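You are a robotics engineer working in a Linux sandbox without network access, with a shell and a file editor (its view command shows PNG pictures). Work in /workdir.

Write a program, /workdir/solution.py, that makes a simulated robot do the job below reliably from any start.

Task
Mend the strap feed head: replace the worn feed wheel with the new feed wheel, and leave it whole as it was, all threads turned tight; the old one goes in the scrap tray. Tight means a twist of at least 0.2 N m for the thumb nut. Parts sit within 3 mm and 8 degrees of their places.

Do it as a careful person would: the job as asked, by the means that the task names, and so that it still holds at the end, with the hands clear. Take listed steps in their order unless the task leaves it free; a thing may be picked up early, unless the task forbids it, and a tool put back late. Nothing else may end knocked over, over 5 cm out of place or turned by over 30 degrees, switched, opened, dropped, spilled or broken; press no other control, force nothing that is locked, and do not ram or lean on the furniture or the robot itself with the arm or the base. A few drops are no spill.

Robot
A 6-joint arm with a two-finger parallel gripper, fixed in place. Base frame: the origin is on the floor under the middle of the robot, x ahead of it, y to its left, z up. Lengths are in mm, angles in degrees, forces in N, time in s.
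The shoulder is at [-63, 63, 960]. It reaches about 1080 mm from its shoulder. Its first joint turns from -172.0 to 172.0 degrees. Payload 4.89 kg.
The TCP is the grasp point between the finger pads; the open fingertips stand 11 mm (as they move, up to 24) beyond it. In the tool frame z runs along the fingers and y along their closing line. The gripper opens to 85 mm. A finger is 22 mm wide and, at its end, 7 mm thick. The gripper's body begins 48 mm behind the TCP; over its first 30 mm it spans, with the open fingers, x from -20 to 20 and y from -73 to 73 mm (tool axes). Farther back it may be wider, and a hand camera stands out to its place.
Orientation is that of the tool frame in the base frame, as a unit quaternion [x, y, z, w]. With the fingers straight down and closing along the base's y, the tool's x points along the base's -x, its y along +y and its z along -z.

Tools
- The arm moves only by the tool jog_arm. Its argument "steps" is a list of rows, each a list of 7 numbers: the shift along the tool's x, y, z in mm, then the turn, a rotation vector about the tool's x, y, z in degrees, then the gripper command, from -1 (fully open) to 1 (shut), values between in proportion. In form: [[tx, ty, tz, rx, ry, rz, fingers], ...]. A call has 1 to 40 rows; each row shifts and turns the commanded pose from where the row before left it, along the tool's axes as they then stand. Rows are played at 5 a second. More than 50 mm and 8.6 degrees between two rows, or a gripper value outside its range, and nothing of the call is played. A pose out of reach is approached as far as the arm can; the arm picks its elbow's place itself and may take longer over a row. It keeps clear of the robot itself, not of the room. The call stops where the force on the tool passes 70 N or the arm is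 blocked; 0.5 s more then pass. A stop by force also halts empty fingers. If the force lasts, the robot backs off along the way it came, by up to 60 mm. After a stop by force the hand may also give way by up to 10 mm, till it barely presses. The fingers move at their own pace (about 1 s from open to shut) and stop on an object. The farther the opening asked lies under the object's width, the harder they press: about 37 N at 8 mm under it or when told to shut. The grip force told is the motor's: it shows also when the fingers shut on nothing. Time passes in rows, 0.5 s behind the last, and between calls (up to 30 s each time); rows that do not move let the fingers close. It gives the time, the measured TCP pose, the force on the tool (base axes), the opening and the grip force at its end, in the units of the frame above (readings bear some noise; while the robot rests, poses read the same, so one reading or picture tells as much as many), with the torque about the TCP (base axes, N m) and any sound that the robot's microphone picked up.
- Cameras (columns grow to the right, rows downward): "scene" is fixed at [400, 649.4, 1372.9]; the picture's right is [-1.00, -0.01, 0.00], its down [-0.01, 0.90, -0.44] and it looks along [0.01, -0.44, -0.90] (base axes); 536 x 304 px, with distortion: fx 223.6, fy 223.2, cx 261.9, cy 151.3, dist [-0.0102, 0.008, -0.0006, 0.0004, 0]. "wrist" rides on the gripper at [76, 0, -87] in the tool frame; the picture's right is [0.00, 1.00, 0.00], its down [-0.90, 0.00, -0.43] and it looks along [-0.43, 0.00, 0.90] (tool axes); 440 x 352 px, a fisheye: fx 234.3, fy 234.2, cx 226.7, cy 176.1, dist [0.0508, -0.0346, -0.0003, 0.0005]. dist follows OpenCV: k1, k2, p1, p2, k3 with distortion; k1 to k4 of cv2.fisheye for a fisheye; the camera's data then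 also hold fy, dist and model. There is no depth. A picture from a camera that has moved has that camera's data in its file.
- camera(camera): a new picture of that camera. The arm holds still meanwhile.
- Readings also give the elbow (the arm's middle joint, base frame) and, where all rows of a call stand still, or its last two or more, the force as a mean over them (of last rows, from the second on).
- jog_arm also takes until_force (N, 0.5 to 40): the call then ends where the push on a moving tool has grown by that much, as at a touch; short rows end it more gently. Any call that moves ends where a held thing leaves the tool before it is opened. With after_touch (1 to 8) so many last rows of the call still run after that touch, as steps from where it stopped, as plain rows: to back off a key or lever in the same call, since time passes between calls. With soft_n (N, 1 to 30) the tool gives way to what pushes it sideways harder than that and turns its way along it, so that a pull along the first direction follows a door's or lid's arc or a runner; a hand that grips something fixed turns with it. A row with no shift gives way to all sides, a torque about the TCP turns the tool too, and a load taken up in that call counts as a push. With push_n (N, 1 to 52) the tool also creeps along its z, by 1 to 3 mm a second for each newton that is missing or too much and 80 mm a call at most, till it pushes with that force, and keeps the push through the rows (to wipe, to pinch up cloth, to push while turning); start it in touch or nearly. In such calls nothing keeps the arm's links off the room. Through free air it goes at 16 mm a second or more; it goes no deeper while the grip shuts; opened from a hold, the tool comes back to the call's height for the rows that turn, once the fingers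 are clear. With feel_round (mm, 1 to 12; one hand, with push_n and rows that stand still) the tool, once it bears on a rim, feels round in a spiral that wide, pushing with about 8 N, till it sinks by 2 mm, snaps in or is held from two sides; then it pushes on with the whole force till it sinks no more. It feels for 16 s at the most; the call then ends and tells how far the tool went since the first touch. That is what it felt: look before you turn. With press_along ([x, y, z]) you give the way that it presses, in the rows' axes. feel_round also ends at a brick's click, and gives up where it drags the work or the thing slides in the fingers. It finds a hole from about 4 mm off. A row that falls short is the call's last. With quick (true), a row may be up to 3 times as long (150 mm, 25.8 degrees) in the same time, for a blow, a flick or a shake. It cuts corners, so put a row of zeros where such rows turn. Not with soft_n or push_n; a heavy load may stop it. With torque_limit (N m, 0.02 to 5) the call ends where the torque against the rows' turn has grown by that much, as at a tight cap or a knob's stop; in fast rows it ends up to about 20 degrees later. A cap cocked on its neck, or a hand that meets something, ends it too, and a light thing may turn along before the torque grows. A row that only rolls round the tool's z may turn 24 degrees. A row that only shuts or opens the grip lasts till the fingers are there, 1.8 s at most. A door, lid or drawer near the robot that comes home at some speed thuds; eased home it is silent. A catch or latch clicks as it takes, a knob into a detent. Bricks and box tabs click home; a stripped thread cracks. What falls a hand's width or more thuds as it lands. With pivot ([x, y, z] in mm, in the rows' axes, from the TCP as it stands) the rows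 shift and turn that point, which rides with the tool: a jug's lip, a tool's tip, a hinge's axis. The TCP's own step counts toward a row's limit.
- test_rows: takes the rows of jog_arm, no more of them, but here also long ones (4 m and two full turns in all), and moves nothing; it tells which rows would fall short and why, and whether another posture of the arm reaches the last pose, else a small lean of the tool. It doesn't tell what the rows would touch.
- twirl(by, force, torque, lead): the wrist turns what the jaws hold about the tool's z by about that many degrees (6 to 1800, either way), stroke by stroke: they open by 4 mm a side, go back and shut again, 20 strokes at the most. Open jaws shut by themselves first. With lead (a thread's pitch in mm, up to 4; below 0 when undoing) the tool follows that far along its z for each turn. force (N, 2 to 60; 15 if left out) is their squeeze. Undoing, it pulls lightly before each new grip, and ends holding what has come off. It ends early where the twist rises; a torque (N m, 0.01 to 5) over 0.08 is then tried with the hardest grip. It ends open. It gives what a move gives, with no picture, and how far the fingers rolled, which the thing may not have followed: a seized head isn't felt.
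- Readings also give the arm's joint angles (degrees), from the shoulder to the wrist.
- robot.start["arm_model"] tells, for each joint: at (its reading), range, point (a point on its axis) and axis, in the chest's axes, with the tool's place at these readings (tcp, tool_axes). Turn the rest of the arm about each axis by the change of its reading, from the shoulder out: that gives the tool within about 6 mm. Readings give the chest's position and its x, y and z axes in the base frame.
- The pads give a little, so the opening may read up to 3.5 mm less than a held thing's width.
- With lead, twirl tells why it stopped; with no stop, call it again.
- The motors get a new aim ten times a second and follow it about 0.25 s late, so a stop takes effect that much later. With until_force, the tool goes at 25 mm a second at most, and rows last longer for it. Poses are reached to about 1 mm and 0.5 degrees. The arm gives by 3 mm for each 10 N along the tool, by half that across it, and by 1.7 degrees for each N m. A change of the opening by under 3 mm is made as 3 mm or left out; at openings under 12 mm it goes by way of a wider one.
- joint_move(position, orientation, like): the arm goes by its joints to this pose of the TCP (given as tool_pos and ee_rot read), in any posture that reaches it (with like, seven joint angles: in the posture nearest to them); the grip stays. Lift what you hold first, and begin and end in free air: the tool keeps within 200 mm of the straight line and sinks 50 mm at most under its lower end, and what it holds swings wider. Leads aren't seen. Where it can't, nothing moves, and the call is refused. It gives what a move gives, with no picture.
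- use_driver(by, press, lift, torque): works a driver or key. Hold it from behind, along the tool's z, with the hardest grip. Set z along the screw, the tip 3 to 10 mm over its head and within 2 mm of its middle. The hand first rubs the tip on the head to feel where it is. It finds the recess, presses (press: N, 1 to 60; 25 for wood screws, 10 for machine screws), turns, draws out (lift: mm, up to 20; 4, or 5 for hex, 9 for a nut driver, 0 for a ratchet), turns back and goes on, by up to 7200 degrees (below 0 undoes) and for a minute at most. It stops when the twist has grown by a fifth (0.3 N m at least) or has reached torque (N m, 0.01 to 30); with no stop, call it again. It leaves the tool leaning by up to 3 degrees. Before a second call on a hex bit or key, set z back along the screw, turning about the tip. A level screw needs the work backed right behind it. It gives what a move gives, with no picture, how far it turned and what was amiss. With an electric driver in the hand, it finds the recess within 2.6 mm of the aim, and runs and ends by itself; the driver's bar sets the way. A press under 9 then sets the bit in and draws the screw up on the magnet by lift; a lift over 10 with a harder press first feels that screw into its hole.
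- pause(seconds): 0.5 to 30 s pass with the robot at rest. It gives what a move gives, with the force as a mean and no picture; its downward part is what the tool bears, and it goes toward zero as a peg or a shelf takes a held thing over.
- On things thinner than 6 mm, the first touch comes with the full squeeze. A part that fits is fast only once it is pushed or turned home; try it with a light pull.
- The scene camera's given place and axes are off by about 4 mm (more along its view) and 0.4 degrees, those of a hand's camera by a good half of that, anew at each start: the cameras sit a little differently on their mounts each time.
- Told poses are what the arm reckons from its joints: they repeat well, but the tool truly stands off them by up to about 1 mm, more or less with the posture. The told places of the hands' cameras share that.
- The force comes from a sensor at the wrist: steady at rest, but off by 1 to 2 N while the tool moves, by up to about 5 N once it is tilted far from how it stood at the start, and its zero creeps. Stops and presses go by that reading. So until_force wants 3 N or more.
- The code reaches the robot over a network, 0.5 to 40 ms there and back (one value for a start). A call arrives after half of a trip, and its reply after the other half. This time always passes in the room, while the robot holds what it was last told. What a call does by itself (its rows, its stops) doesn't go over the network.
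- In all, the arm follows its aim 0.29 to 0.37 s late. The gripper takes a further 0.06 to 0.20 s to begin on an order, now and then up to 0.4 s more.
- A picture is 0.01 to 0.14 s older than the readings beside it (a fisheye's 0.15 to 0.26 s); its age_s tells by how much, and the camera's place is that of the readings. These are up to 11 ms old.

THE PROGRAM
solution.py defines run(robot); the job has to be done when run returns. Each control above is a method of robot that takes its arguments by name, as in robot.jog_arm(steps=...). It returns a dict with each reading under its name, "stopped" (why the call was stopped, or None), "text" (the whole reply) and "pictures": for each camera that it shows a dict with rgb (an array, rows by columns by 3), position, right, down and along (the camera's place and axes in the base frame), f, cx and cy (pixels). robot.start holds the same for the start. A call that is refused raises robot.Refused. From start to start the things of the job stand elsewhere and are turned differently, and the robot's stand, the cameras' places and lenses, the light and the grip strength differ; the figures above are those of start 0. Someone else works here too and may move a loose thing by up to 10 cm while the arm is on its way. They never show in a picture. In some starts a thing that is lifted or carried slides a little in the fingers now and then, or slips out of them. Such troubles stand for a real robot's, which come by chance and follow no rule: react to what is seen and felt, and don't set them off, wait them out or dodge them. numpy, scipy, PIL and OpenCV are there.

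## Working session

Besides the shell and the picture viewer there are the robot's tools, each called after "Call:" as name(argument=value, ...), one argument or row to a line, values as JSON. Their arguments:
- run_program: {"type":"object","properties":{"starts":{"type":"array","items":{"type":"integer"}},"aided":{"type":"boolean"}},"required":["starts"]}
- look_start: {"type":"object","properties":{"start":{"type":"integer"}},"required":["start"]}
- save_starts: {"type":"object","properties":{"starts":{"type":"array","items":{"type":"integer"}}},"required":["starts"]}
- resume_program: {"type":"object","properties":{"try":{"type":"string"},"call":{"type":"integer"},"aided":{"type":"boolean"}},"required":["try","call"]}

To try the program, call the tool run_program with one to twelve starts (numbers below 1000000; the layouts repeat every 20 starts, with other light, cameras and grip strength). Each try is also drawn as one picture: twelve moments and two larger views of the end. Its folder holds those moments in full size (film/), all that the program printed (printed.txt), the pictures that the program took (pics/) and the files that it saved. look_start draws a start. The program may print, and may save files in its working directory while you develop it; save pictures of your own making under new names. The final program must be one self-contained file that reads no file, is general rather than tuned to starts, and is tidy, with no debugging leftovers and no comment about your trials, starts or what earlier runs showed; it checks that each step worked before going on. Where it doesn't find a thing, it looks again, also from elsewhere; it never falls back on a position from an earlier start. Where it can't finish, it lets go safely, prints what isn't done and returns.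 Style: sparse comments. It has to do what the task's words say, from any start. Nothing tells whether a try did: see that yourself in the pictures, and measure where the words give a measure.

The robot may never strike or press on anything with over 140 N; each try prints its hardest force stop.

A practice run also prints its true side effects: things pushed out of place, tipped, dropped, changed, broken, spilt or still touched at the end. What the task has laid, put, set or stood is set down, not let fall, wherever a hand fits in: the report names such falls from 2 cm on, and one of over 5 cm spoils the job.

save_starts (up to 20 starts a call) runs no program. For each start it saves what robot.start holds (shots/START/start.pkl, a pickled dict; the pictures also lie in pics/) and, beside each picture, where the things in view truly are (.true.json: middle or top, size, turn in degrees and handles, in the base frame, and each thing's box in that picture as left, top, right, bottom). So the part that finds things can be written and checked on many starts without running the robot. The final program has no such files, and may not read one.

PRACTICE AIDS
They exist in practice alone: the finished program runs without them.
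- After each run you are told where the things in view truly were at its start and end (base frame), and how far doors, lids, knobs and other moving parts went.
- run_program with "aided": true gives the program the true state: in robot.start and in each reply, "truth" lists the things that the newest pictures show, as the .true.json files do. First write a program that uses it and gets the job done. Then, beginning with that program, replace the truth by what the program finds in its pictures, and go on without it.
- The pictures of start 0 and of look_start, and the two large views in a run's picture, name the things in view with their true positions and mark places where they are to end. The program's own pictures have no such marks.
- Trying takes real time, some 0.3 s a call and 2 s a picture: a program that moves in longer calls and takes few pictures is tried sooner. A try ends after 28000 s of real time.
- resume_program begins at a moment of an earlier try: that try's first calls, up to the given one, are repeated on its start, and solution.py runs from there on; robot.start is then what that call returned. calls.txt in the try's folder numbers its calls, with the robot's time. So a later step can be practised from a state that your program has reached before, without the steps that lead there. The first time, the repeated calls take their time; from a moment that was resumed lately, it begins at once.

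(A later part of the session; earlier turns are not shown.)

```bash
cd /workdir; cat > dev/base.py <<'EOF'
import math, time
import numpy as np, cv2
from scipy.spatial.transform import Rotation as Rot

def down(yaw, pitch=0.0):
    return Rot.from_euler('z', yaw, degrees=True) * Rot.from_quat([0, 1, 0, 0]) * Rot.from_euler('y', pitch, degrees=True)

class Arm:
    def __init__(s, robot):
        s.r = robot; s.last = robot.start; s.g = -1.0
    @property
    def p(s): return np.array(s.last['tool_pos'], float)
    @property
    def R(s): return Rot.from_quat(s.last['ee_rot'])
    def show(s, tag):
        l = s.last
        print(tag, 't', l['time_s'], 'p', l['tool_pos'], 'rpy', np.round((s.R*Rot.from_quat([0,1,0,0]).inv()).as_euler('xyz', degrees=True),1), 'F', l['ft_force'], 'M', l['moment'], 'gap', l['finger_gap'], l['grasp_force'], 'j', l['joint angles'][-1], 'stop', l['stopped'])
        extra=[x for x in l['text'].split('\n') if x.split(':')[0] not in ('time_s','tool_pos','ee_rot','ft_force','moment','finger_gap','grasp_force','joint angles','elbow','chest position','chest axes')]
        if extra: print('    ', extra)
    def jog(s, rows, **kw):
        s.last = s.r.jog_arm(steps=[[float(v) for v in r] for r in rows], **kw); s.g = rows[-1][6]
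        return s.last
    def rows(s, p, R=None, g=None, step=45, turn=8):
        p0, R0 = s.p, s.R
        R = R0 if R is None else R
        g = s.g if g is None else g
        rv = (R0.inv() * R).as_rotvec()
        n = max(1, math.ceil(np.linalg.norm(p - p0) / step), math.ceil(np.degrees(np.linalg.norm(rv)) / turn))
        out = []
        for i in range(n):
            Ri = R0 * Rot.from_rotvec(rv * i / n)
            out.append([*Ri.inv().apply((p - p0) / n), *np.degrees(rv / n), g])
        return out
    def go(s, p, R=None, g=None, step=45, turn=8, **kw):
        rows = s.rows(np.array(p, float), R, g, step, turn)
        for i in range(0, len(rows), 40):
            s.jog(rows[i:i+40], **kw)
        return s.last
    def grip(s, gap):
        g = float(np.clip(1 - 2 * gap / 85, -1, 1))
        return s.jog([[0,0,0,0,0,0,g]])
    def pic(s, cam='wrist'):
        r = s.r.camera(camera=cam)
        return r['pictures'][cam]
    def view(s, target, dist, yaw, pitch):
        R = down(yaw, pitch)
        cam = np.array(target) - dist * R.apply([-0.43, 0, 0.903])
        s.go(cam - R.apply([76, 0, -87]), R)
        return s.pic()
def gv(gap): return float(np.clip(1 - 2 * gap / 85, -1, 1))
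EOF
cat > dev/e1.py <<'EOF'
def run(robot):
    a = Arm(robot)
    print(robot.start['truth'])
    a.go([560,150,1050], down(0)); a.show('a'); print(a.last.keys(), a.last['pictures'].keys())
    a.pic()
    a.go([629,150,900], down(0)); a.show('b'); a.pic()
    a.go([690,150,880], down(0)); a.show('b'); a.pic()
    a.go([690,232,860], down(0)); a.show('b'); a.pic()
    a.go([600,150,950], down(0))
    a.go([560,150,830], down(0,-35)); a.show('b'); a.pic()
    a.go([560,150,950], down(0,-35))
    a.go([740,140,930], down(-10,-35)); a.show('b'); a.pic()
    a.go([790,200,930], down(-10,-35)); a.show('b'); a.pic()
    a.go([770,50,930], down(-10,-35)); a.show('b'); a.pic()
    a.go([560,150,950], down(0))
    a.go([520,351,820], down(0)); a.show('b'); a.pic()
EOF
cat dev/base.py dev/e1.py > solution.py; python3 -c "
exec(open('dev/base.py').read()); print(down(0,-35).apply([0,0,1]))"
```

```text
[ 0.57357644  0.         -0.81915204]
```

```bash
cd /workdir; sed -i 's/\[560,150,830\]/[530,150,810]/; s/a.go(\[600,150,950\], down(0))/a.go([530,150,950], down(0))/; s/a.go(\[560,150,950\], down(0,-35))/a.go([530,150,950], down(0,-35))/' dev/e1.py; cat dev/base.py dev/e1.py > solution.py
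```

```text
(no output)
```

Call:
run_program(
  starts=[3],
  aided=true,
)

```text
start 3: the program ran to its end; ended at 18 s after 21 calls; force stops 0; side effects: none; picture: runs/003_start3/film.png
truly, at the start (base frame, mm): feed wheel middle [458.0, 351.0, 750.0], turned 122.0 degrees; guard middle [615.0, 150.0, 816.0], turned -90.0 degrees; shaft cap middle [629.0, 150.0, 791.0], turned -90.0 degrees; thumb nut middle [629.0, 232.0, 817.0], turned -90.0 degrees; thumb nut middle [629.0, 68.0, 817.0], turned -90.0 degrees; worn feed wheel middle [629.0, 150.0, 773.0], turned -90.0 degrees; scrap tray top [636.0, -105.0, 744.0], turned -81.0 degrees; scrap tray middle [636.0, -105.0, 757.0], turned -81.0 degrees; leaflet middle [932.0, 111.0, 873.0], turned -101.0 degrees
truly, at the end (base frame, mm): feed wheel middle [458.0, 351.0, 750.0], turned 122.0 degrees; guard middle [615.0, 150.0, 816.0], turned -90.0 degrees; shaft cap middle [629.0, 150.0, 791.0], turned -90.0 degrees; thumb nut middle [629.0, 232.0, 817.0], turned -90.0 degrees; thumb nut middle [629.0, 68.0, 817.0], turned -90.0 degrees; worn feed wheel middle [629.0, 150.0, 773.0], turned -90.0 degrees; scrap tray top [636.0, -105.0, 744.0], turned -81.0 degrees
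25.0]}, {'name': 'worn feed wheel', 'centre': [629.0, 150.0, 773.0], 'size': [56.0, 56.0, 20.0], 'yaw': -90.0, 'tilt': 0, 'foot_top_z': [763.0, 783.0]}, {'name': 'scrap tray', 'top': [636.0, -105.0, 744.0], 'size': [144.0, 114.0], 'yaw': -81.0}, {'name': 'scrap tray', 'centre': [636.0, -105.0, 757.0], 'size': [150.0, 120.0, 35.0], 'yaw': -81.0, 'tilt': 0, 'foot_top_z': [740.0, 775.0]}, {'name': 'leaflet', 'centre': [932.0, 111.0, 873.0], 'size': [420.0, 193.0, 265.0], 'yaw': -101.0, 'tilt': 0, 'foot_top_z': [740.0, 1005.0]}]
a t 1.1 p [560.3, 150.3, 1050.0] rpy [-0.1  0.   0. ] F [0.3, -0.3, 0.4] M [0.04, 0.04, -0.01] gap 85.2 0.2 j 1.9 stop None
     ["joints allow a turn about the tool's z of: [170.0, -170.0]"]
dict_keys(['stopped', 'text', 'time_s', 'tool_pos', 'ee_rot', 'ft_force', 'moment', 'finger_gap', 'grasp_force', 'joint angles', 'elbow', "joints allow a turn about the tool's z of", 'chest position', 'chest axes', 'truth', 'pictures']) dict_keys([])
b t 2.6 p [629.0, 150.1, 900.2] rpy [0.  0.1 0. ] F [0.1, 0.2, 0.7] M [-0.03, 0.0, 0.01] gap 85.2 0.1 j 1.6 stop None
     ["joints allow a turn about the tool's z of: [170.0, -170.0]"]
b t 3.7 p [689.8, 149.9, 880.1] rpy [0.  0.2 0. ] F [-0.1, 0.3, 0.2] M [-0.02, -0.02, 0.0] gap 85.2 0.1 j 1.5 stop None
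     ["joints allow a turn about the tool's z of: [170.0, -170.0]"]
b t 4.8 p [690.3, 232.8, 859.9] rpy [-0.1 -0.5  0. ] F [0.1, -0.1, 0.2] M [0.05, 0.0, 0.02] gap 85.2 0.1 j 8.9 stop None
     ["joints allow a turn about the tool's z of: [160.0, -180.0]"]
b t 8.2 p [528.8, 149.2, 810.1] rpy [ -0.1 -34.4   0. ] F [1.3, 0.3, 0.9] M [-0.02, 0.2, 0.01] gap 85.2 0.0 j 2.2 stop None
     ["joints allow a turn about the tool's z of: [170.0, -170.0]"]
b t 11.4 p [739.8, 140.3, 930.1] rpy [ -0.1 -34.9 -10.1] F [1.1, -0.1, 1.0] M [0.02, 0.17, 0.04] gap 85.2 0.0 j 11.0 stop None
     ["joints allow a turn about the tool's z of: [160.0, -180.0]"]
b t 12.6 p [790.2, 199.7, 930.0] rpy [  0.3 -35.1 -10. ] F [1.6, 0.2, 0.2] M [-0.02, 0.17, 0.01] gap 85.2 0.0 j 15.1 stop None
     ["joints allow a turn about the tool's z of: [160.0, -190.0]"]
b t 14.0 p [769.3, 50.2, 929.7] rpy [ -0.1 -34.8  -9.9] F [1.0, 0.4, 0.7] M [-0.03, 0.16, -0.02] gap 85.2 0.0 j 3.3 stop None
     ["joints allow a turn about the tool's z of: [170.0, -170.0]"]
b t 17.8 p [519.2, 350.7, 820.4] rpy [0.1 0.2 0. ] F [0.1, 0.0, 0.4] M [0.01, 0.0, 0.01] gap 85.2 0.1 j 23.9 stop None
     ["joints allow a turn about the tool's z of: [150.0, -200.0]"]
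```

```bash
cd /workdir; ls runs/003_start3 runs/003_start3/*/; cat runs/003_start3/calls.txt | cut -c1-200; cat > dev/mont.py <<'EOF'
import sys,cv2,numpy as np
def mont(files,out,cols=3,sc=1.0,crop=None,labels=None):
    ims=[]
    for k,f in enumerate(files):
        im=cv2.imread(f) if isinstance(f,str) else f
        if crop: im=im[crop[1]:crop[3],crop[0]:crop[2]]
        im=cv2.resize(im,None,fx=sc,fy=sc,interpolation=cv2.INTER_CUBIC)
        lab=labels[k] if labels else (f.split('/')[-1][:3] if isinstance(f,str) else str(k))
        cv2.putText(im,lab,(5,18),0,0.55,(0,255,255),2); ims.append(im)
    h=max(i.shape[0] for i in ims);w=max(i.shape[1] for i in ims)
    M=np.zeros(((len(ims)+cols-1)//cols*h,cols*w,3),np.uint8)
    for k,im in enumerate(ims): M[k//cols*h:k//cols*h+im.shape[0],k%cols*w:k%cols*w+im.shape[1]]=im
    cv2.imwrite(out,M)
if __name__=='__main__':
    mont(sys.argv[4:],sys.argv[1],int(sys.argv[2]),float(sys.argv[3]))
EOF
f=($(ls runs/003_start3/pics/*wrist.png)); echo ${f[@]}; python3 dev/mont.py dev/a.png 2 2 ${f[@]: -8:4};  python3 dev/mont.py dev/b.png 2 2 ${f[@]: -4:4}
```

```text
runs/003_start3:
calls.txt
film
film.png
pics
printed.txt
solution.py

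runs/003_start3/film/:
00_0s.png
01_0s.png
02_6s.png
03_6s.png
04_6s.png
05_13s.png
06_13s.png
07_18s.png
08_18s.png
09_18s.png
10_18s.png
11_18s.png

runs/003_start3/pics/:
000_scene.json
000_scene.png
000_wrist.json
000_wrist.png
002_wrist.json
002_wrist.png
004_wrist.json
004_wrist.png
006_wrist.json
006_wrist.png
008_wrist.json
008_wrist.png
012_wrist.json
012_wrist.png
015_wrist.json
015_wrist.png
018_wrist.json
018_wrist.png
020_wrist.json
020_wrist.png
024_wrist.json
024_wrist.png
1 1.1 s jog_arm
2 1.1 s camera
3 2.6 s jog_arm
4 2.6 s camera
5 3.7 s jog_arm
6 3.7 s camera
7 4.8 s jog_arm
8 4.8 s camera
9 6.4 s jog_arm
10 8.2 s jog_arm
11 8.2 s camera
12 9.7 s jog_arm
13 11.4 s jog_arm
14 11.4 s camera
15 12.6 s jog_arm
16 12.6 s camera
17 14.0 s jog_arm
18 14.1 s camera
19 15.9 s jog_arm
20 17.8 s jog_arm
21 17.8 s camera
runs/003_start3/pics/000_wrist.png runs/003_start3/pics/002_wrist.png runs/003_start3/pics/004_wrist.png runs/003_start3/pics/006_wrist.png runs/003_start3/pics/008_wrist.png runs/003_start3/pics/012_wrist.png runs/003_start3/pics/015_wrist.png runs/003_start3/pics/018_wrist.png runs/003_start3/pics/020_wrist.png runs/003_start3/pics/024_wrist.png
```

View /workdir/dev/a.png

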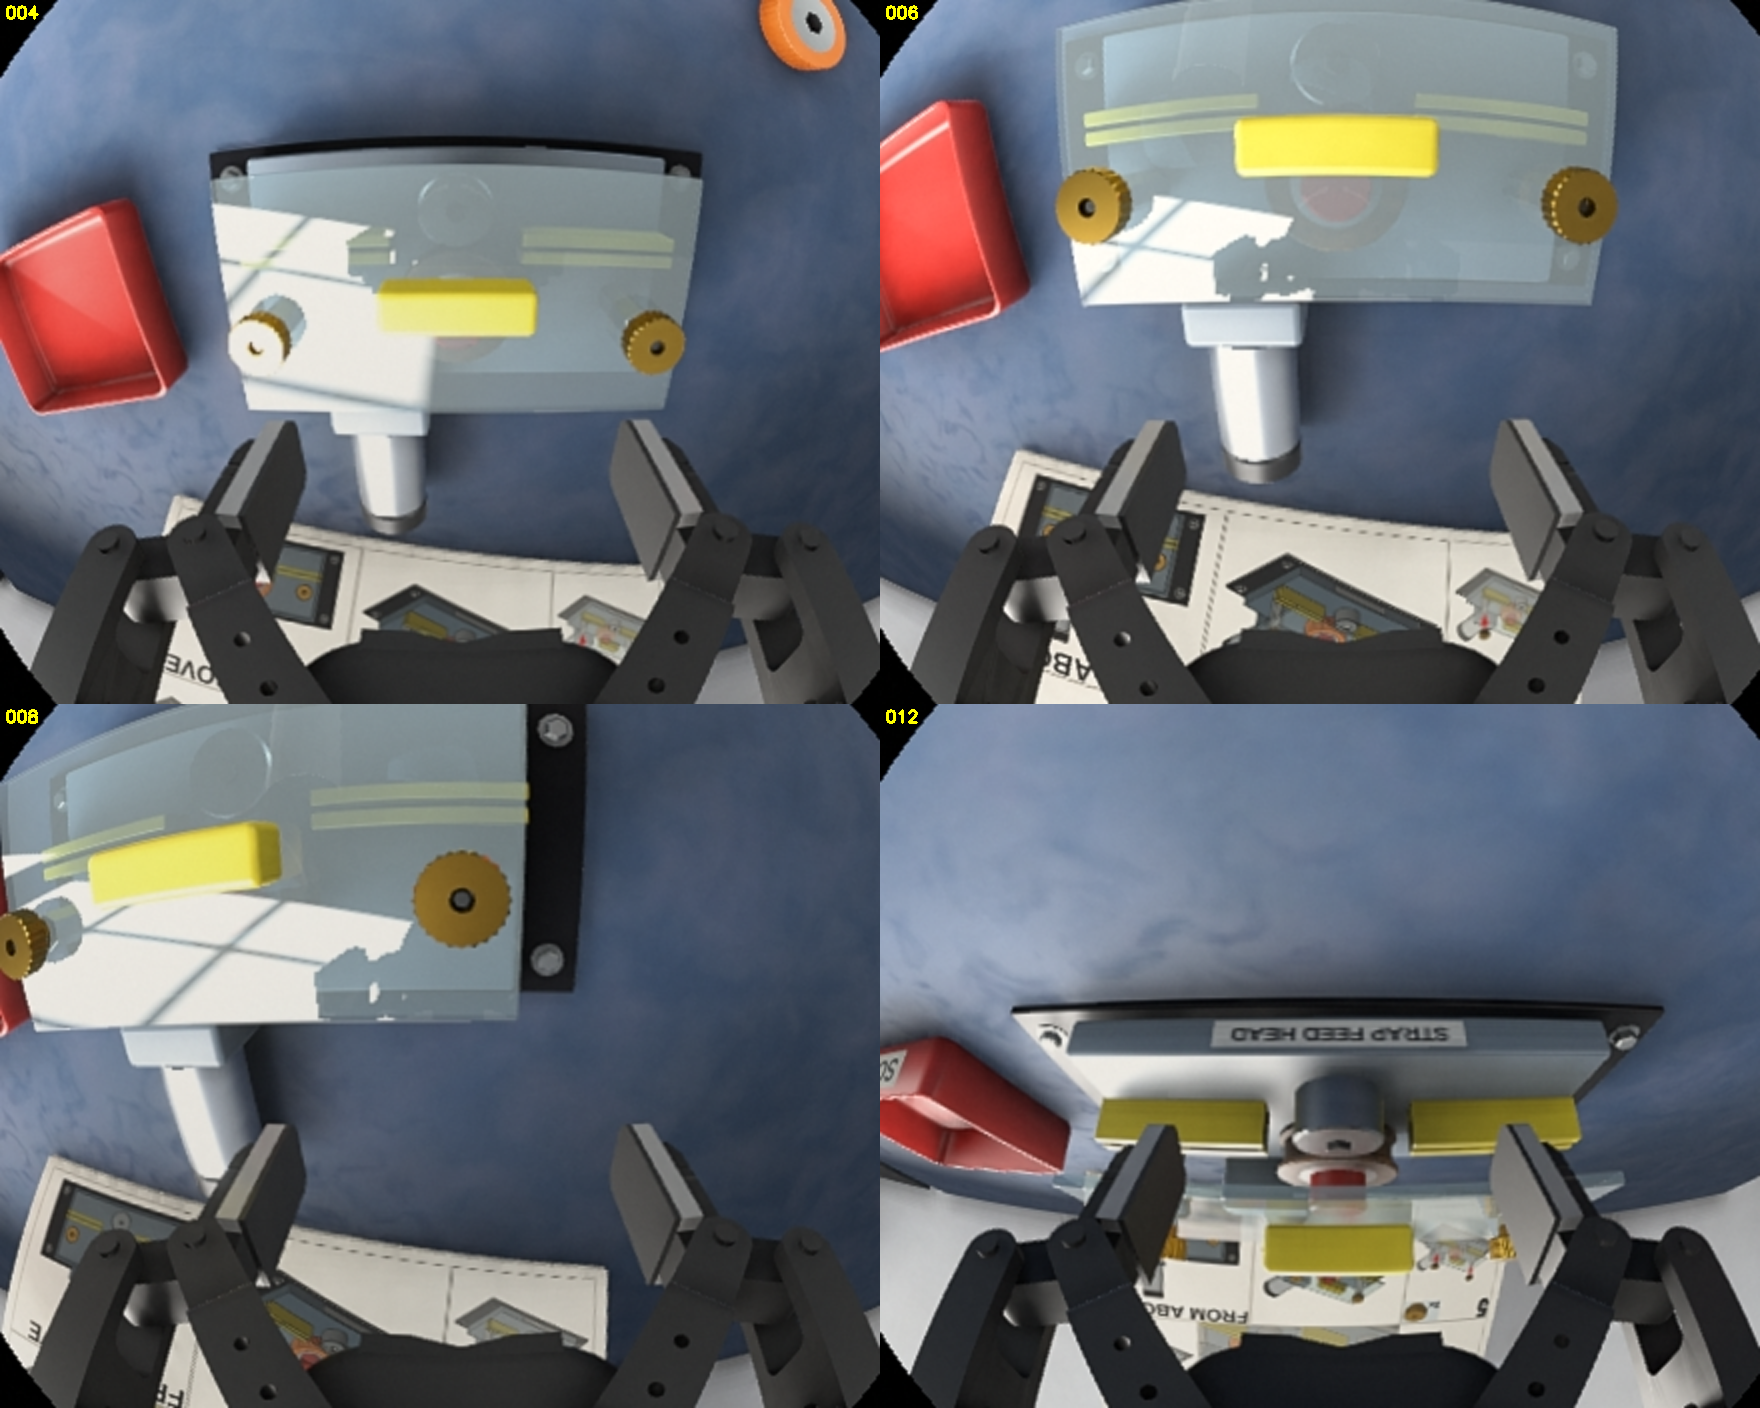

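View /workdir/dev/b.png

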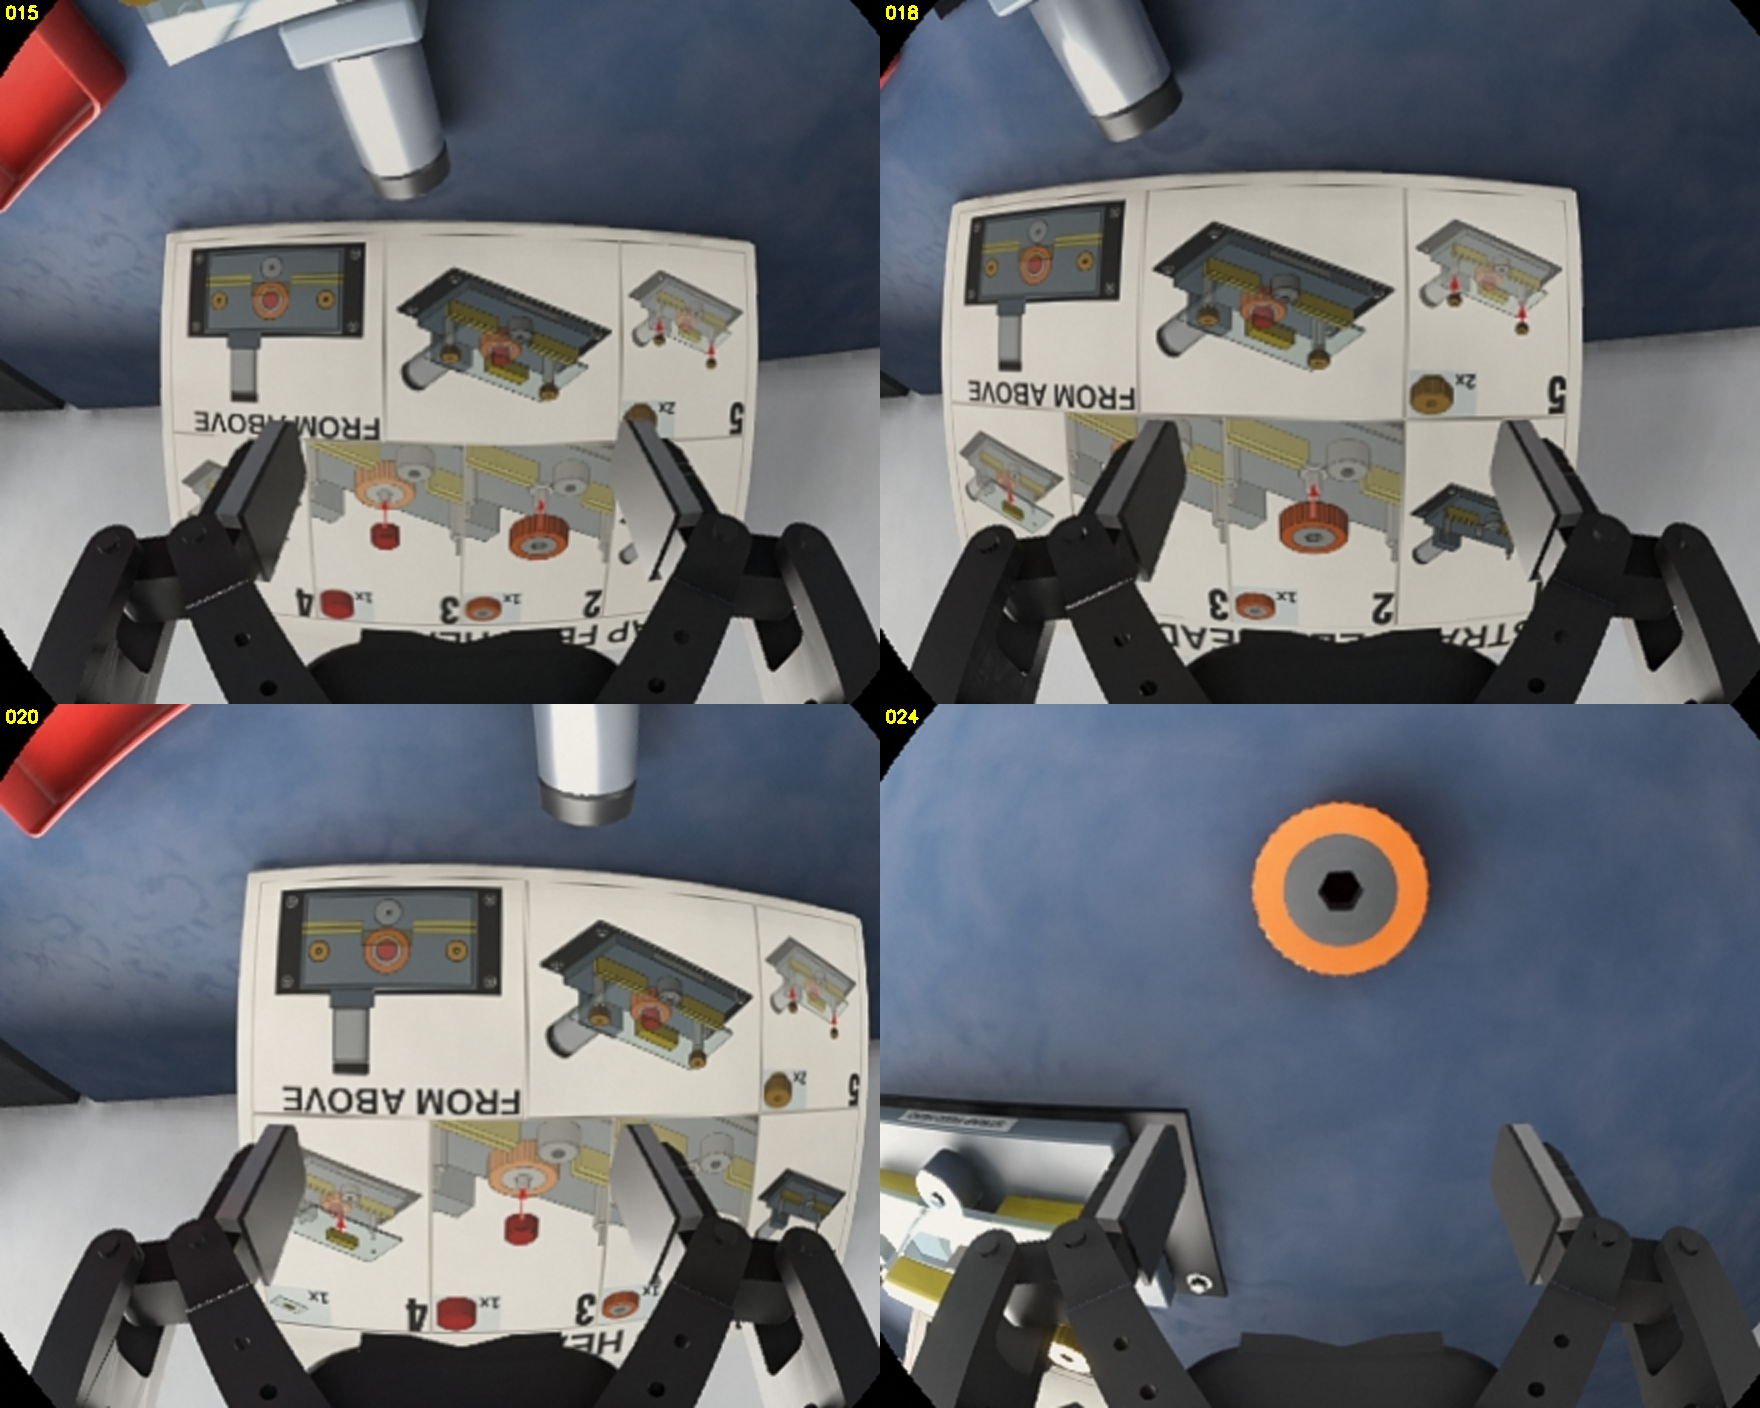

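```bash
cd /workdir; cat >> dev/base.py <<'EOF'
def truth(a, *names):
    for t in a.r.camera(camera='scene')['truth'] + a.r.camera(camera='wrist')['truth']:
        if t['name'] in names: print('   T', t['name'], t.get('centre'), t['yaw'], t.get('tilt'), t.get('foot_top_z'))
def tw(a, **kw):
    a.last = a.r.twirl(**kw); a.show('twirl %s' % kw)
def touch(a, d, f=4, step=2, **kw):
    n = min(40, math.ceil(d/step))
    return a.jog([[0,0,step,0,0,0,a.g]]*n, until_force=f, **kw)
EOF
cat > dev/e2.py <<'EOF'
def run(robot):
    a = Arm(robot)
    a.go([480,150,900], down(0))
    for gap in (85,70,56,40,26,12,0):
        a.go([480,150,772], down(0), g=gv(gap)); a.grip(gap)
        touch(a, 30, 3, 1); a.show('touch %d' % gap)
    a.go([480,150,900], down(0), g=gv(45))
    a.go([629,232,880], down(0)); a.go([629,232,835], down(0)); a.show('at nut'); a.pic()
    a.grip(0); a.show('grip'); a.pic()
    for i in range(6):
        tw(a, by=-360, force=30, lead=-1.0)
        truth(a,'thumb nut')
        if a.last['finger_gap']<28: break
EOF
cat dev/base.py dev/e2.py > solution.py
```

```text
(no output)
```

Call:
run_program(
  starts=[3],
  aided=true,
)

```text
start 3: the program ran to its end; ended at 286 s after 46 calls; force stops 0; side effects: none; picture: runs/004_start3/film.png
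truly, at the start (base frame, mm): feed wheel middle [458.0, 351.0, 750.0], turned 122.0 degrees; guard middle [615.0, 150.0, 816.0], turned -90.0 degrees; shaft cap middle [629.0, 150.0, 791.0], turned -90.0 degrees; thumb nut middle [629.0, 232.0, 817.0], turned -90.0 degrees; thumb nut middle [629.0, 68.0, 817.0], turned -90.0 degrees; worn feed wheel middle [629.0, 150.0, 773.0], turned -90.0 degrees; scrap tray top [636.0, -105.0, 744.0], turned -81.0 degrees; scrap tray middle [636.0, -105.0, 757.0], turned -81.0 degrees; leaflet middle [932.0, 111.0, 873.0], turned -101.0 degrees
truly, at the end (base frame, mm): feed wheel middle [458.0, 351.0, 750.0], turned 122.0 degrees; guard middle [615.0, 150.0, 816.0], turned -90.0 degrees; thumb nut middle [629.0, 232.0, 823.0], turned -90.0 degrees; thumb nut middle [629.0, 68.0, 817.0], turned -90.0 degrees; worn feed wheel middle [629.0, 150.0, 773.0], turned -90.0 degrees; scrap tray top [636.0, -105.0, 744.0], turned -81.0 degrees; leaflet middle [932.0, 111.0, 873.0], turned -101.0 degrees; scrap tray middle [636.0, -105.0, 757.0], turned -81.0 degrees
 thumb nut [629.0, 68.0, 817.0] -90.0 0 [809.0, 825.0]
twirl {'by': -360, 'force': 30, 'lead': -1.0} t 124.9 p [629.2, 231.5, 838.9] rpy [ 1.  -0.5 -0.3] F [0.2, -0.1, -0.4] M [0.02, 0.03, -0.01] gap 38.8 0.1 j 9.5 stop None
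     ['mean force: [0.15, 0.15, -0.43]', 'fingers rolled: -360.0', 'strokes: 4']
   T thumb nut [629.0, 232.0, 819.0] -90.0 0 [811.0, 827.0]
   T thumb nut [629.0, 68.0, 817.0] -90.0 0 [809.0, 825.0]
   T thumb nut [629.0, 232.0, 819.0] -90.0 0 [811.0, 827.0]
   T thumb nut [629.0, 68.0, 817.0] -90.0 0 [809.0, 825.0]
twirl {'by': -360, 'force': 30, 'lead': -1.0} t 163.9 p [629.4, 231.3, 840.2] rpy [ 1.5 -0.7 -0.4] F [0.1, 0.1, -0.4] M [-0.04, 0.01, 0.01] gap 38.8 0.0 j 9.3 stop None
     ['mean force: [0.04, 0.09, -0.29]', 'fingers rolled: -360.0', 'strokes: 4']
   T thumb nut [629.0, 232.0, 820.0] -91.0 0 [812.0, 828.0]
   T thumb nut [629.0, 68.0, 817.0] -90.0 0 [809.0, 825.0]
   T thumb nut [629.0, 232.0, 820.0] -91.0 0 [812.0, 828.0]
   T thumb nut [629.0, 68.0, 817.0] -90.0 0 [809.0, 825.0]
twirl {'by': -360, 'force': 30, 'lead': -1.0} t 204.3 p [628.7, 231.3, 841.3] rpy [ 1.7 -0.7 -0.6] F [0.0, -0.1, 0.2] M [0.03, -0.02, 0.03] gap 38.8 0.1 j 9.5 stop None
     ['mean force: [-0.18, -0.11, -0.06]', 'fingers rolled: -360.0', 'strokes: 4']
   T thumb nut [629.0, 232.0, 821.0] -91.0 0 [813.0, 829.0]
   T thumb nut [629.0, 68.0, 817.0] -90.0 0 [809.0, 825.0]
   T thumb nut [629.0, 232.0, 821.0] -91.0 0 [813.0, 829.0]
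   T thumb nut [629.0, 68.0, 817.0] -90.0 0 [809.0, 825.0]
twirl {'by': -360, 'force': 30, 'lead': -1.0} t 245.6 p [628.6, 231.4, 842.5] rpy [ 1.6 -0.6 -1. ] F [-0.1, 0.1, -0.2] M [0.01, -0.02, 0.02] gap 38.8 0.1 j 9.9 stop None
     ['mean force: [-0.04, 0.1, -0.14]', 'fingers rolled: -360.0', 'strokes: 4']
   T thumb nut [629.0, 232.0, 822.0] -91.0 0 [814.0, 830.0]
   T thumb nut [629.0, 68.0, 817.0] -90.0 0 [809.0, 825.0]
   T thumb nut [629.0, 232.0, 822.0] -91.0 0 [814.0, 830.0]
   T thumb nut [629.0, 68.0, 817.0] -90.0 0 [809.0, 825.0]
twirl {'by': -360, 'force': 30, 'lead': -1.0} t 286.0 p [628.8, 231.3, 843.7] rpy [ 2.2 -0.8 -1.2] F [-0.1, 0.1, -0.3] M [0.01, -0.03, 0.0] gap 38.8 0.1 j 9.8 stop None
     ['mean force: [-0.17, 0.11, -0.22]', 'fingers rolled: -360.0', 'strokes: 4']
   T thumb nut [629.0, 232.0, 823.0] -90.0 0 [815.0, 831.0]
   T thumb nut [629.0, 68.0, 817.0] -90.0 0 [809.0, 825.0]
   T thumb nut [629.0, 232.0, 823.0] -90.0 0 [815.0, 831.0]
   T thumb nut [629.0, 68.0, 817.0] -90.0 0 [809.0, 825.0]
```

```bash
cd /workdir; cat runs/004_start3/printed.txt
```

```text
touch 85 t 9.1 p [480.1, 149.7, 750.8] rpy [0. 0. 0.] F [0.0, 0.3, 0.6] M [-0.04, -0.02, 0.03] gap 85.2 0.6 j 2.2 stop stopped in row 23: the force on the tool changed by as much as was asked; the commanded pose now lies on the row's line, as far along as the tool got
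     ["joints allow a turn about the tool's z of: [170.0, -170.0]", "stopped in row 23: the force on the tool changed by as much as was asked; the commanded pose now lies on the row's line, as far along as the tool got"]
touch 70 t 15.7 p [479.7, 150.0, 756.4] rpy [0. 0. 0.] F [0.0, -0.1, 0.9] M [0.02, 0.01, 0.01] gap 70.5 0.1 j 2.2 stop stopped in row 18: the force on the tool changed by as much as was asked; the commanded pose now lies on the row's line, as far along as the tool got
     ["joints allow a turn about the tool's z of: [170.0, -170.0]", "stopped in row 18: the force on the tool changed by as much as was asked; the commanded pose now lies on the row's line, as far along as the tool got"]
touch 56 t 21.4 p [480.1, 149.9, 759.7] rpy [0. 0. 0.] F [0.0, 0.0, 0.6] M [0.0, 0.0, 0.03] gap 56.5 0.0 j 2.2 stop stopped in row 14: the force on the tool changed by as much as was asked; the commanded pose now lies on the row's line, as far along as the tool got
     ["joints allow a turn about the tool's z of: [170.0, -170.0]", "stopped in row 14: the force on the tool changed by as much as was asked; the commanded pose now lies on the row's line, as far along as the tool got"]
touch 40 t 26.8 p [480.2, 150.1, 762.4] rpy [0. 0. 0.] F [0.1, 0.0, 1.0] M [0.01, 0.02, 0.0] gap 40.5 0.3 j 2.2 stop stopped in row 12: the force on the tool changed by as much as was asked; the commanded pose now lies on the row's line, as far along as the tool got
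     ["joints allow a turn about the tool's z of: [170.0, -170.0]", "stopped in row 12: the force on the tool changed by as much as was asked; the commanded pose now lies on the row's line, as far along as the tool got"]
touch 26 t 31.2 p [480.0, 150.0, 763.7] rpy [0. 0. 0.] F [0.1, 0.1, 0.2] M [-0.02, 0.02, 0.0] gap 26.5 0.0 j 2.2 stop stopped in row 11: the force on the tool changed by as much as was asked; the commanded pose now lies on the row's line, as far along as the tool got
     ["joints allow a turn about the tool's z of: [170.0, -170.0]", "stopped in row 11: the force on the tool changed by as much as was asked; the commanded pose now lies on the row's line, as far along as the tool got"]
touch 12 t 36.1 p [480.1, 150.2, 764.1] rpy [0. 0. 0.] F [-0.2, -0.4, 0.6] M [0.07, -0.06, 0.01] gap 11.5 0.0 j 2.2 stop stopped in row 10: the force on the tool changed by as much as was asked; the commanded pose now lies on the row's line, as far along as the tool got
     ["joints allow a turn about the tool's z of: [170.0, -170.0]", "stopped in row 10: the force on the tool changed by as much as was asked; the commanded pose now lies on the row's line, as far along as the tool got"]
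touch 0 t 41.1 p [479.8, 150.2, 763.8] rpy [0. 0. 0.] F [0.2, 0.0, 0.7] M [0.02, -0.01, 0.03] gap 0.0 37.2 j 2.2 stop stopped in row 10: the force on the tool changed by as much as was asked; the commanded pose now lies on the row's line, as far along as the tool got
     ["joints allow a turn about the tool's z of: [170.0, -170.0]", "stopped in row 10: the force on the tool changed by as much as was asked; the commanded pose now lies on the row's line, as far along as the tool got"]
at nut t 44.9 p [629.7, 232.1, 835.7] rpy [ 0.2 -0.1 -0. ] F [0.1, 0.1, 0.4] M [-0.01, -0.01, 0.02] gap 44.5 0.0 j 9.5 stop None
     ["joints allow a turn about the tool's z of: [160.0, -180.0]"]
grip t 46.4 p [629.2, 231.8, 835.9] rpy [ 0.3 -0.2 -0. ] F [0.2, -1.0, 0.3] M [-0.03, -0.03, 0.0] gap 26.0 46.2 j 9.5 stop None
     ['mean force: [0.07, -0.4, 0.28]', "joints allow a turn about the tool's z of: [160.0, -180.0]"]
twirl {'by': -360, 'force': 30, 'lead': -1.0} t 84.8 p [628.9, 231.8, 837.7] rpy [ 0.5 -0.5 -0.1] F [-0.3, 0.0, -0.1] M [0.02, -0.04, 0.02] gap 38.8 0.1 j 9.5 stop None
     ['mean force: [-0.15, -0.06, -0.07]', 'fingers rolled: -360.0', 'strokes: 4']
   T thumb nut [629.0, 232.0, 818.0] -90.0 0 [810.0, 826.0]
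   T thumb nut [629.0, 68.0, 817.0] -90.0 0 [809.0, 825.0]
   T thumb nut [629.0, 232.0, 818.0] -90.0 0 [810.0, 826.0]
   T thumb nut [629.0, 68.0, 817.0] -90.0 0 [809.0, 825.0]
twirl {'by': -360, 'force': 30, 'lead': -1.0} t 124.9 p [629.2, 231.5, 838.9] rpy [ 1.  -0.5 -0.3] F [0.2, -0.1, -0.4] M [0.02, 0.03, -0.01] gap 38.8 0.1 j 9.5 stop None
     ['mean force: [0.15, 0.15, -0.43]', 'fingers rolled: -360.0', 'strokes: 4']
   T thumb nut [629.0, 232.0, 819.0] -90.0 0 [811.0, 827.0]
   T thumb nut [629.0, 68.0, 817.0] -90.0 0 [809.0, 825.0]
   T thumb nut [629.0, 232.0, 819.0] -90.0 0 [811.0, 827.0]
   T thumb nut [629.0, 68.0, 817.0] -90.0 0 [809.0, 825.0]
twirl {'by': -360, 'force': 30, 'lead': -1.0} t 163.9 p [629.4, 231.3, 840.2] rpy [ 1.5 -0.7 -0.4] F [0.1, 0.1, -0.4] M [-0.04, 0.01, 0.01] gap 38.8 0.0 j 9.3 stop None
     ['mean force: [0.04, 0.09, -0.29]', 'fingers rolled: -360.0', 'strokes: 4']
   T thumb nut [629.0, 232.0, 820.0] -91.0 0 [812.0, 828.0]
   T thumb nut [629.0, 68.0, 817.0] -90.0 0 [809.0, 825.0]
   T thumb nut [629.0, 232.0, 820.0] -91.0 0 [812.0, 828.0]
   T thumb nut [629.0, 68.0, 817.0] -90.0 0 [809.0, 825.0]
twirl {'by': -360, 'force': 30, 'lead': -1.0} t 204.3 p [628.7, 231.3, 841.3] rpy [ 1.7 -0.7 -0.6] F [0.0, -0.1, 0.2] M [0.03, -0.02, 0.03] gap 38.8 0.1 j 9.5 stop None
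     ['mean force: [-0.18, -0.11, -0.06]', 'fingers rolled: -360.0', 'strokes: 4']
   T thumb nut [629.0, 232.0, 821.0] -91.0 0 [813.0, 829.0]
   T thumb nut [629.0, 68.0, 817.0] -90.0 0 [809.0, 825.0]
   T thumb nut [629.0, 232.0, 821.0] -91.0 0 [813.0, 829.0]
   T thumb nut [629.0, 68.0, 817.0] -90.0 0 [809.0, 825.0]
twirl {'by': -360, 'force': 30, 'lead': -1.0} t 245.6 p [628.6, 231.4, 842.5] rpy [ 1.6 -0.6 -1. ] F [-0.1, 0.1, -0.2] M [0.01, -0.02, 0.02] gap 38.8 0.1 j 9.9 stop None
     ['mean force: [-0.04, 0.1, -0.14]', 'fingers rolled: -360.0', 'strokes: 4']
   T thumb nut [629.0, 232.0, 822.0] -91.0 0 [814.0, 830.0]
   T thumb nut [629.0, 68.0, 817.0] -90.0 0 [809.0, 825.0]
   T thumb nut [629.0, 232.0, 822.0] -91.0 0 [814.0, 830.0]
   T thumb nut [629.0, 68.0, 817.0] -90.0 0 [809.0, 825.0]
twirl {'by': -360, 'force': 30, 'lead': -1.0} t 286.0 p [628.8, 231.3, 843.7] rpy [ 2.2 -0.8 -1.2] F [-0.1, 0.1, -0.3] M [0.01, -0.03, 0.0] gap 38.8 0.1 j 9.8 stop None
     ['mean force: [-0.17, 0.11, -0.22]', 'fingers rolled: -360.0', 'strokes: 4']
   T thumb nut [629.0, 232.0, 823.0] -90.0 0 [815.0, 831.0]
   T thumb nut [629.0, 68.0, 817.0] -90.0 0 [809.0, 825.0]
   T thumb nut [629.0, 232.0, 823.0] -90.0 0 [815.0, 831.0]
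   T thumb nut [629.0, 68.0, 817.0] -90.0 0 [809.0, 825.0]
```

```bash
cd /workdir; cat > dev/e3.py <<'EOF'
def run(robot):
    a = Arm(robot); a.g=gv(39); a.show('start')
    a.go([629,232,841], down(0)); a.show('at nut')
    for i in range(6):
        tw(a, by=-360, force=30, lead=-1.0)
        truth(a,'thumb nut')
        if a.last['finger_gap']<28: break
    a.g=1
    a.go(a.p+[0,0,25], down(0)); a.show('up'); a.pic()
    truth(a,'thumb nut')
EOF
cat dev/base.py dev/e3.py > solution.py
```

```text
(no output)
```

Call:
resume_program(
  try="runs/004_start3",
  call=46,
  aided=true,
)

```text
start 3: the program ran to its end; ended at 301 s after 8 calls; force stops 0; side effects: feed nut0 is still touched; picture: runs/005_start3/film.png
truly, at the start (base frame, mm): feed wheel middle [458.0, 351.0, 750.0], turned 122.0 degrees; guard middle [615.0, 150.0, 816.0], turned -90.0 degrees; shaft cap middle [629.0, 150.0, 791.0], turned -90.0 degrees; thumb nut middle [629.0, 232.0, 817.0], turned -90.0 degrees; thumb nut middle [629.0, 68.0, 817.0], turned -90.0 degrees; worn feed wheel middle [629.0, 150.0, 773.0], turned -90.0 degrees; scrap tray top [636.0, -105.0, 744.0], turned -81.0 degrees; scrap tray middle [636.0, -105.0, 757.0], turned -81.0 degrees; leaflet middle [932.0, 111.0, 873.0], turned -101.0 degrees
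truly, at the end (base frame, mm): feed wheel middle [458.0, 351.0, 750.0], turned 122.0 degrees; guard middle [615.0, 150.0, 816.0], turned -90.0 degrees; shaft cap middle [629.0, 150.0, 791.0], turned -90.0 degrees; thumb nut middle [629.0, 232.0, 852.0], turned -90.0 degrees; thumb nut middle [629.0, 68.0, 817.0], turned -90.0 degrees; worn feed wheel middle [629.0, 150.0, 773.0], turned -90.0 degrees; scrap tray top [636.0, -105.0, 744.0], turned -81.0 degrees; leaflet middle [932.0, 111.0, 873.0], turned -101.0 degrees; scrap tray middle [636.0, -105.0, 757.0], turned -81.0 degrees
start t 286.0 p [628.8, 231.2, 843.8] rpy [ 2.2 -0.8 -1. ] F [-0.5, 0.1, -0.3] M [0.01, -0.08, 0.01] gap 38.8 0.1 j 9.8 stop None
     ['taken']
at nut t 286.9 p [628.9, 231.8, 841.3] rpy [0.  0.1 0.1] F [-0.2, 0.1, -0.2] M [0.0, -0.03, 0.01] gap 38.8 0.0 j 9.5 stop None
     ["joints allow a turn about the tool's z of: [160.0, -180.0]"]
twirl {'by': -360, 'force': 30, 'lead': -1.0} t 296.1 p [628.5, 231.7, 845.7] rpy [  0.2   0.2 160. ] F [-0.2, -0.1, -1.0] M [0.02, -0.04, -0.02] gap 26.0 46.0 j -150.3 stop it has come off its thread and is still held
     ['fingers rolled: -160.0', 'strokes: 2', 'stopped: it has come off its thread and is still held']
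   T thumb nut [629.0, 232.0, 828.0] 70.0 0 [819.0, 836.0]
   T thumb nut [629.0, 68.0, 817.0] -90.0 0 [809.0, 825.0]
   T thumb nut [629.0, 232.0, 828.0] 70.0 0 [819.0, 836.0]
   T thumb nut [629.0, 68.0, 817.0] -90.0 0 [809.0, 825.0]
up t 300.8 p [628.7, 232.0, 870.3] rpy [ 0.2 -0.   0.3] F [-0.2, 0.2, -1.0] M [-0.02, -0.04, 0.0] gap 26.0 45.4 j 9.2 stop None
     ["joints allow a turn about the tool's z of: [160.0, -180.0]"]
   T thumb nut [629.0, 232.0, 852.0] -90.0 0 [844.0, 860.0]
   T thumb nut [629.0, 68.0, 817.0] -90.0 0 [809.0, 825.0]
   T thumb nut [629.0, 232.0, 852.0] -90.0 0 [844.0, 860.0]
   T thumb nut [629.0, 68.0, 817.0] -90.0 0 [809.0, 825.0]
```

```bash
cd /workdir; cat $(ls -d runs/*/ | tail -1)printed.txt
```

```text
start t 286.0 p [628.8, 231.2, 843.8] rpy [ 2.2 -0.8 -1. ] F [-0.5, 0.1, -0.3] M [0.01, -0.08, 0.01] gap 38.8 0.1 j 9.8 stop None
     ['taken']
at nut t 286.9 p [628.9, 231.8, 841.3] rpy [0.  0.1 0.1] F [-0.2, 0.1, -0.2] M [0.0, -0.03, 0.01] gap 38.8 0.0 j 9.5 stop None
     ["joints allow a turn about the tool's z of: [160.0, -180.0]"]
twirl {'by': -360, 'force': 30, 'lead': -1.0} t 296.1 p [628.5, 231.7, 845.7] rpy [  0.2   0.2 160. ] F [-0.2, -0.1, -1.0] M [0.02, -0.04, -0.02] gap 26.0 46.0 j -150.3 stop it has come off its thread and is still held
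     ['fingers rolled: -160.0', 'strokes: 2', 'stopped: it has come off its thread and is still held']
   T thumb nut [629.0, 232.0, 828.0] 70.0 0 [819.0, 836.0]
   T thumb nut [629.0, 68.0, 817.0] -90.0 0 [809.0, 825.0]
   T thumb nut [629.0, 232.0, 828.0] 70.0 0 [819.0, 836.0]
   T thumb nut [629.0, 68.0, 817.0] -90.0 0 [809.0, 825.0]
up t 300.8 p [628.7, 232.0, 870.3] rpy [ 0.2 -0.   0.3] F [-0.2, 0.2, -1.0] M [-0.02, -0.04, 0.0] gap 26.0 45.4 j 9.2 stop None
     ["joints allow a turn about the tool's z of: [160.0, -180.0]"]
   T thumb nut [629.0, 232.0, 852.0] -90.0 0 [844.0, 860.0]
   T thumb nut [629.0, 68.0, 817.0] -90.0 0 [809.0, 825.0]
   T thumb nut [629.0, 232.0, 852.0] -90.0 0 [844.0, 860.0]
   T thumb nut [629.0, 68.0, 817.0] -90.0 0 [809.0, 825.0]
```

```bash
cd /workdir; python3 - <<'EOF'
s=open('dev/base.py').read()
s=s.replace("""'chest position','chest axes')]""","""'chest position','chest axes',"joints allow a turn about the tool's z of") and not x.startswith('stopped')]""")
s=s.replace("""'stop', l['stopped'])""","""'stop', (l['stopped'] or '')[:90])""")
s+='''
def still(a,n=2): return a.jog([[0,0,0,0,0,0,a.g]]*n)
def exact(a,p,R=None,**kw):
    a.go(p,R,**kw); still(a,1); a.go(p,R)
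def roll(a, deg, dz=0.0, g=None, rate=24, pre=[], post=[], **kw):
    n = max(1, math.ceil(abs(deg)/rate)); g = a.g if g is None else g
    return a.jog(pre+[[0,0,dz/n,0,0,deg/n,g]]*n+post, **kw)
def j6(a): return a.last['joint angles'][-1]
def undo(a, xy, z0=835.0):
    a.go([*xy, 880], down(0), g=gv(38))
    roll(a, 160-j6(a)); still(a,1)
    yaw=(a.R*Rot.from_quat([0,1,0,0]).inv()).as_euler('xyz', degrees=True)[2]
    exact(a,[*xy,z0],down(yaw)); a.show('at nut')
    a.grip(0); a.show('grip')
    for k in range(4):
        roll(a,-3); a.show('crack')
    span=308
    for k in range(12):
        roll(a,-span,-span/360); a.show('stroke %d'%k)
        a.jog([[0,0,-2,0,0,0,1],[0,0,0,0,0,0,1],[0,0,0,0,0,0,1]]); a.show('pull')
        if a.last['ft_force'][2]>-3: break
        a.jog([[0,0,2,0,0,0,1]])
        a.grip(34)
        span=320
        roll(a,span); a.show('back')
        a.grip(0); a.show('grip')
    a.jog([[0,0,-10,0,0,0,1]]*3); a.show('up'); a.pic()
    roll(a,-j6(a))
def put(a, xy, z, gap, yaw=0):
    a.go([*xy,a.p[2]],down(yaw)); a.go([*xy,z+6],down(yaw)); touch(a,12,3,1); a.show('put'); a.pic()
    a.grip(gap); a.go([*xy,z+60],down(yaw)); a.pic(); a.go([*xy,900])
'''
open('dev/base.py','w').write(s)
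EOF
cat > dev/e4.py <<'EOF'
def run(robot):
    a = Arm(robot)
    undo(a,(629,232))
    put(a,(480,230),766,40)
    truth(a,'thumb nut')
EOF
cat dev/base.py dev/e4.py > solution.py
```

```text
(no output)
```

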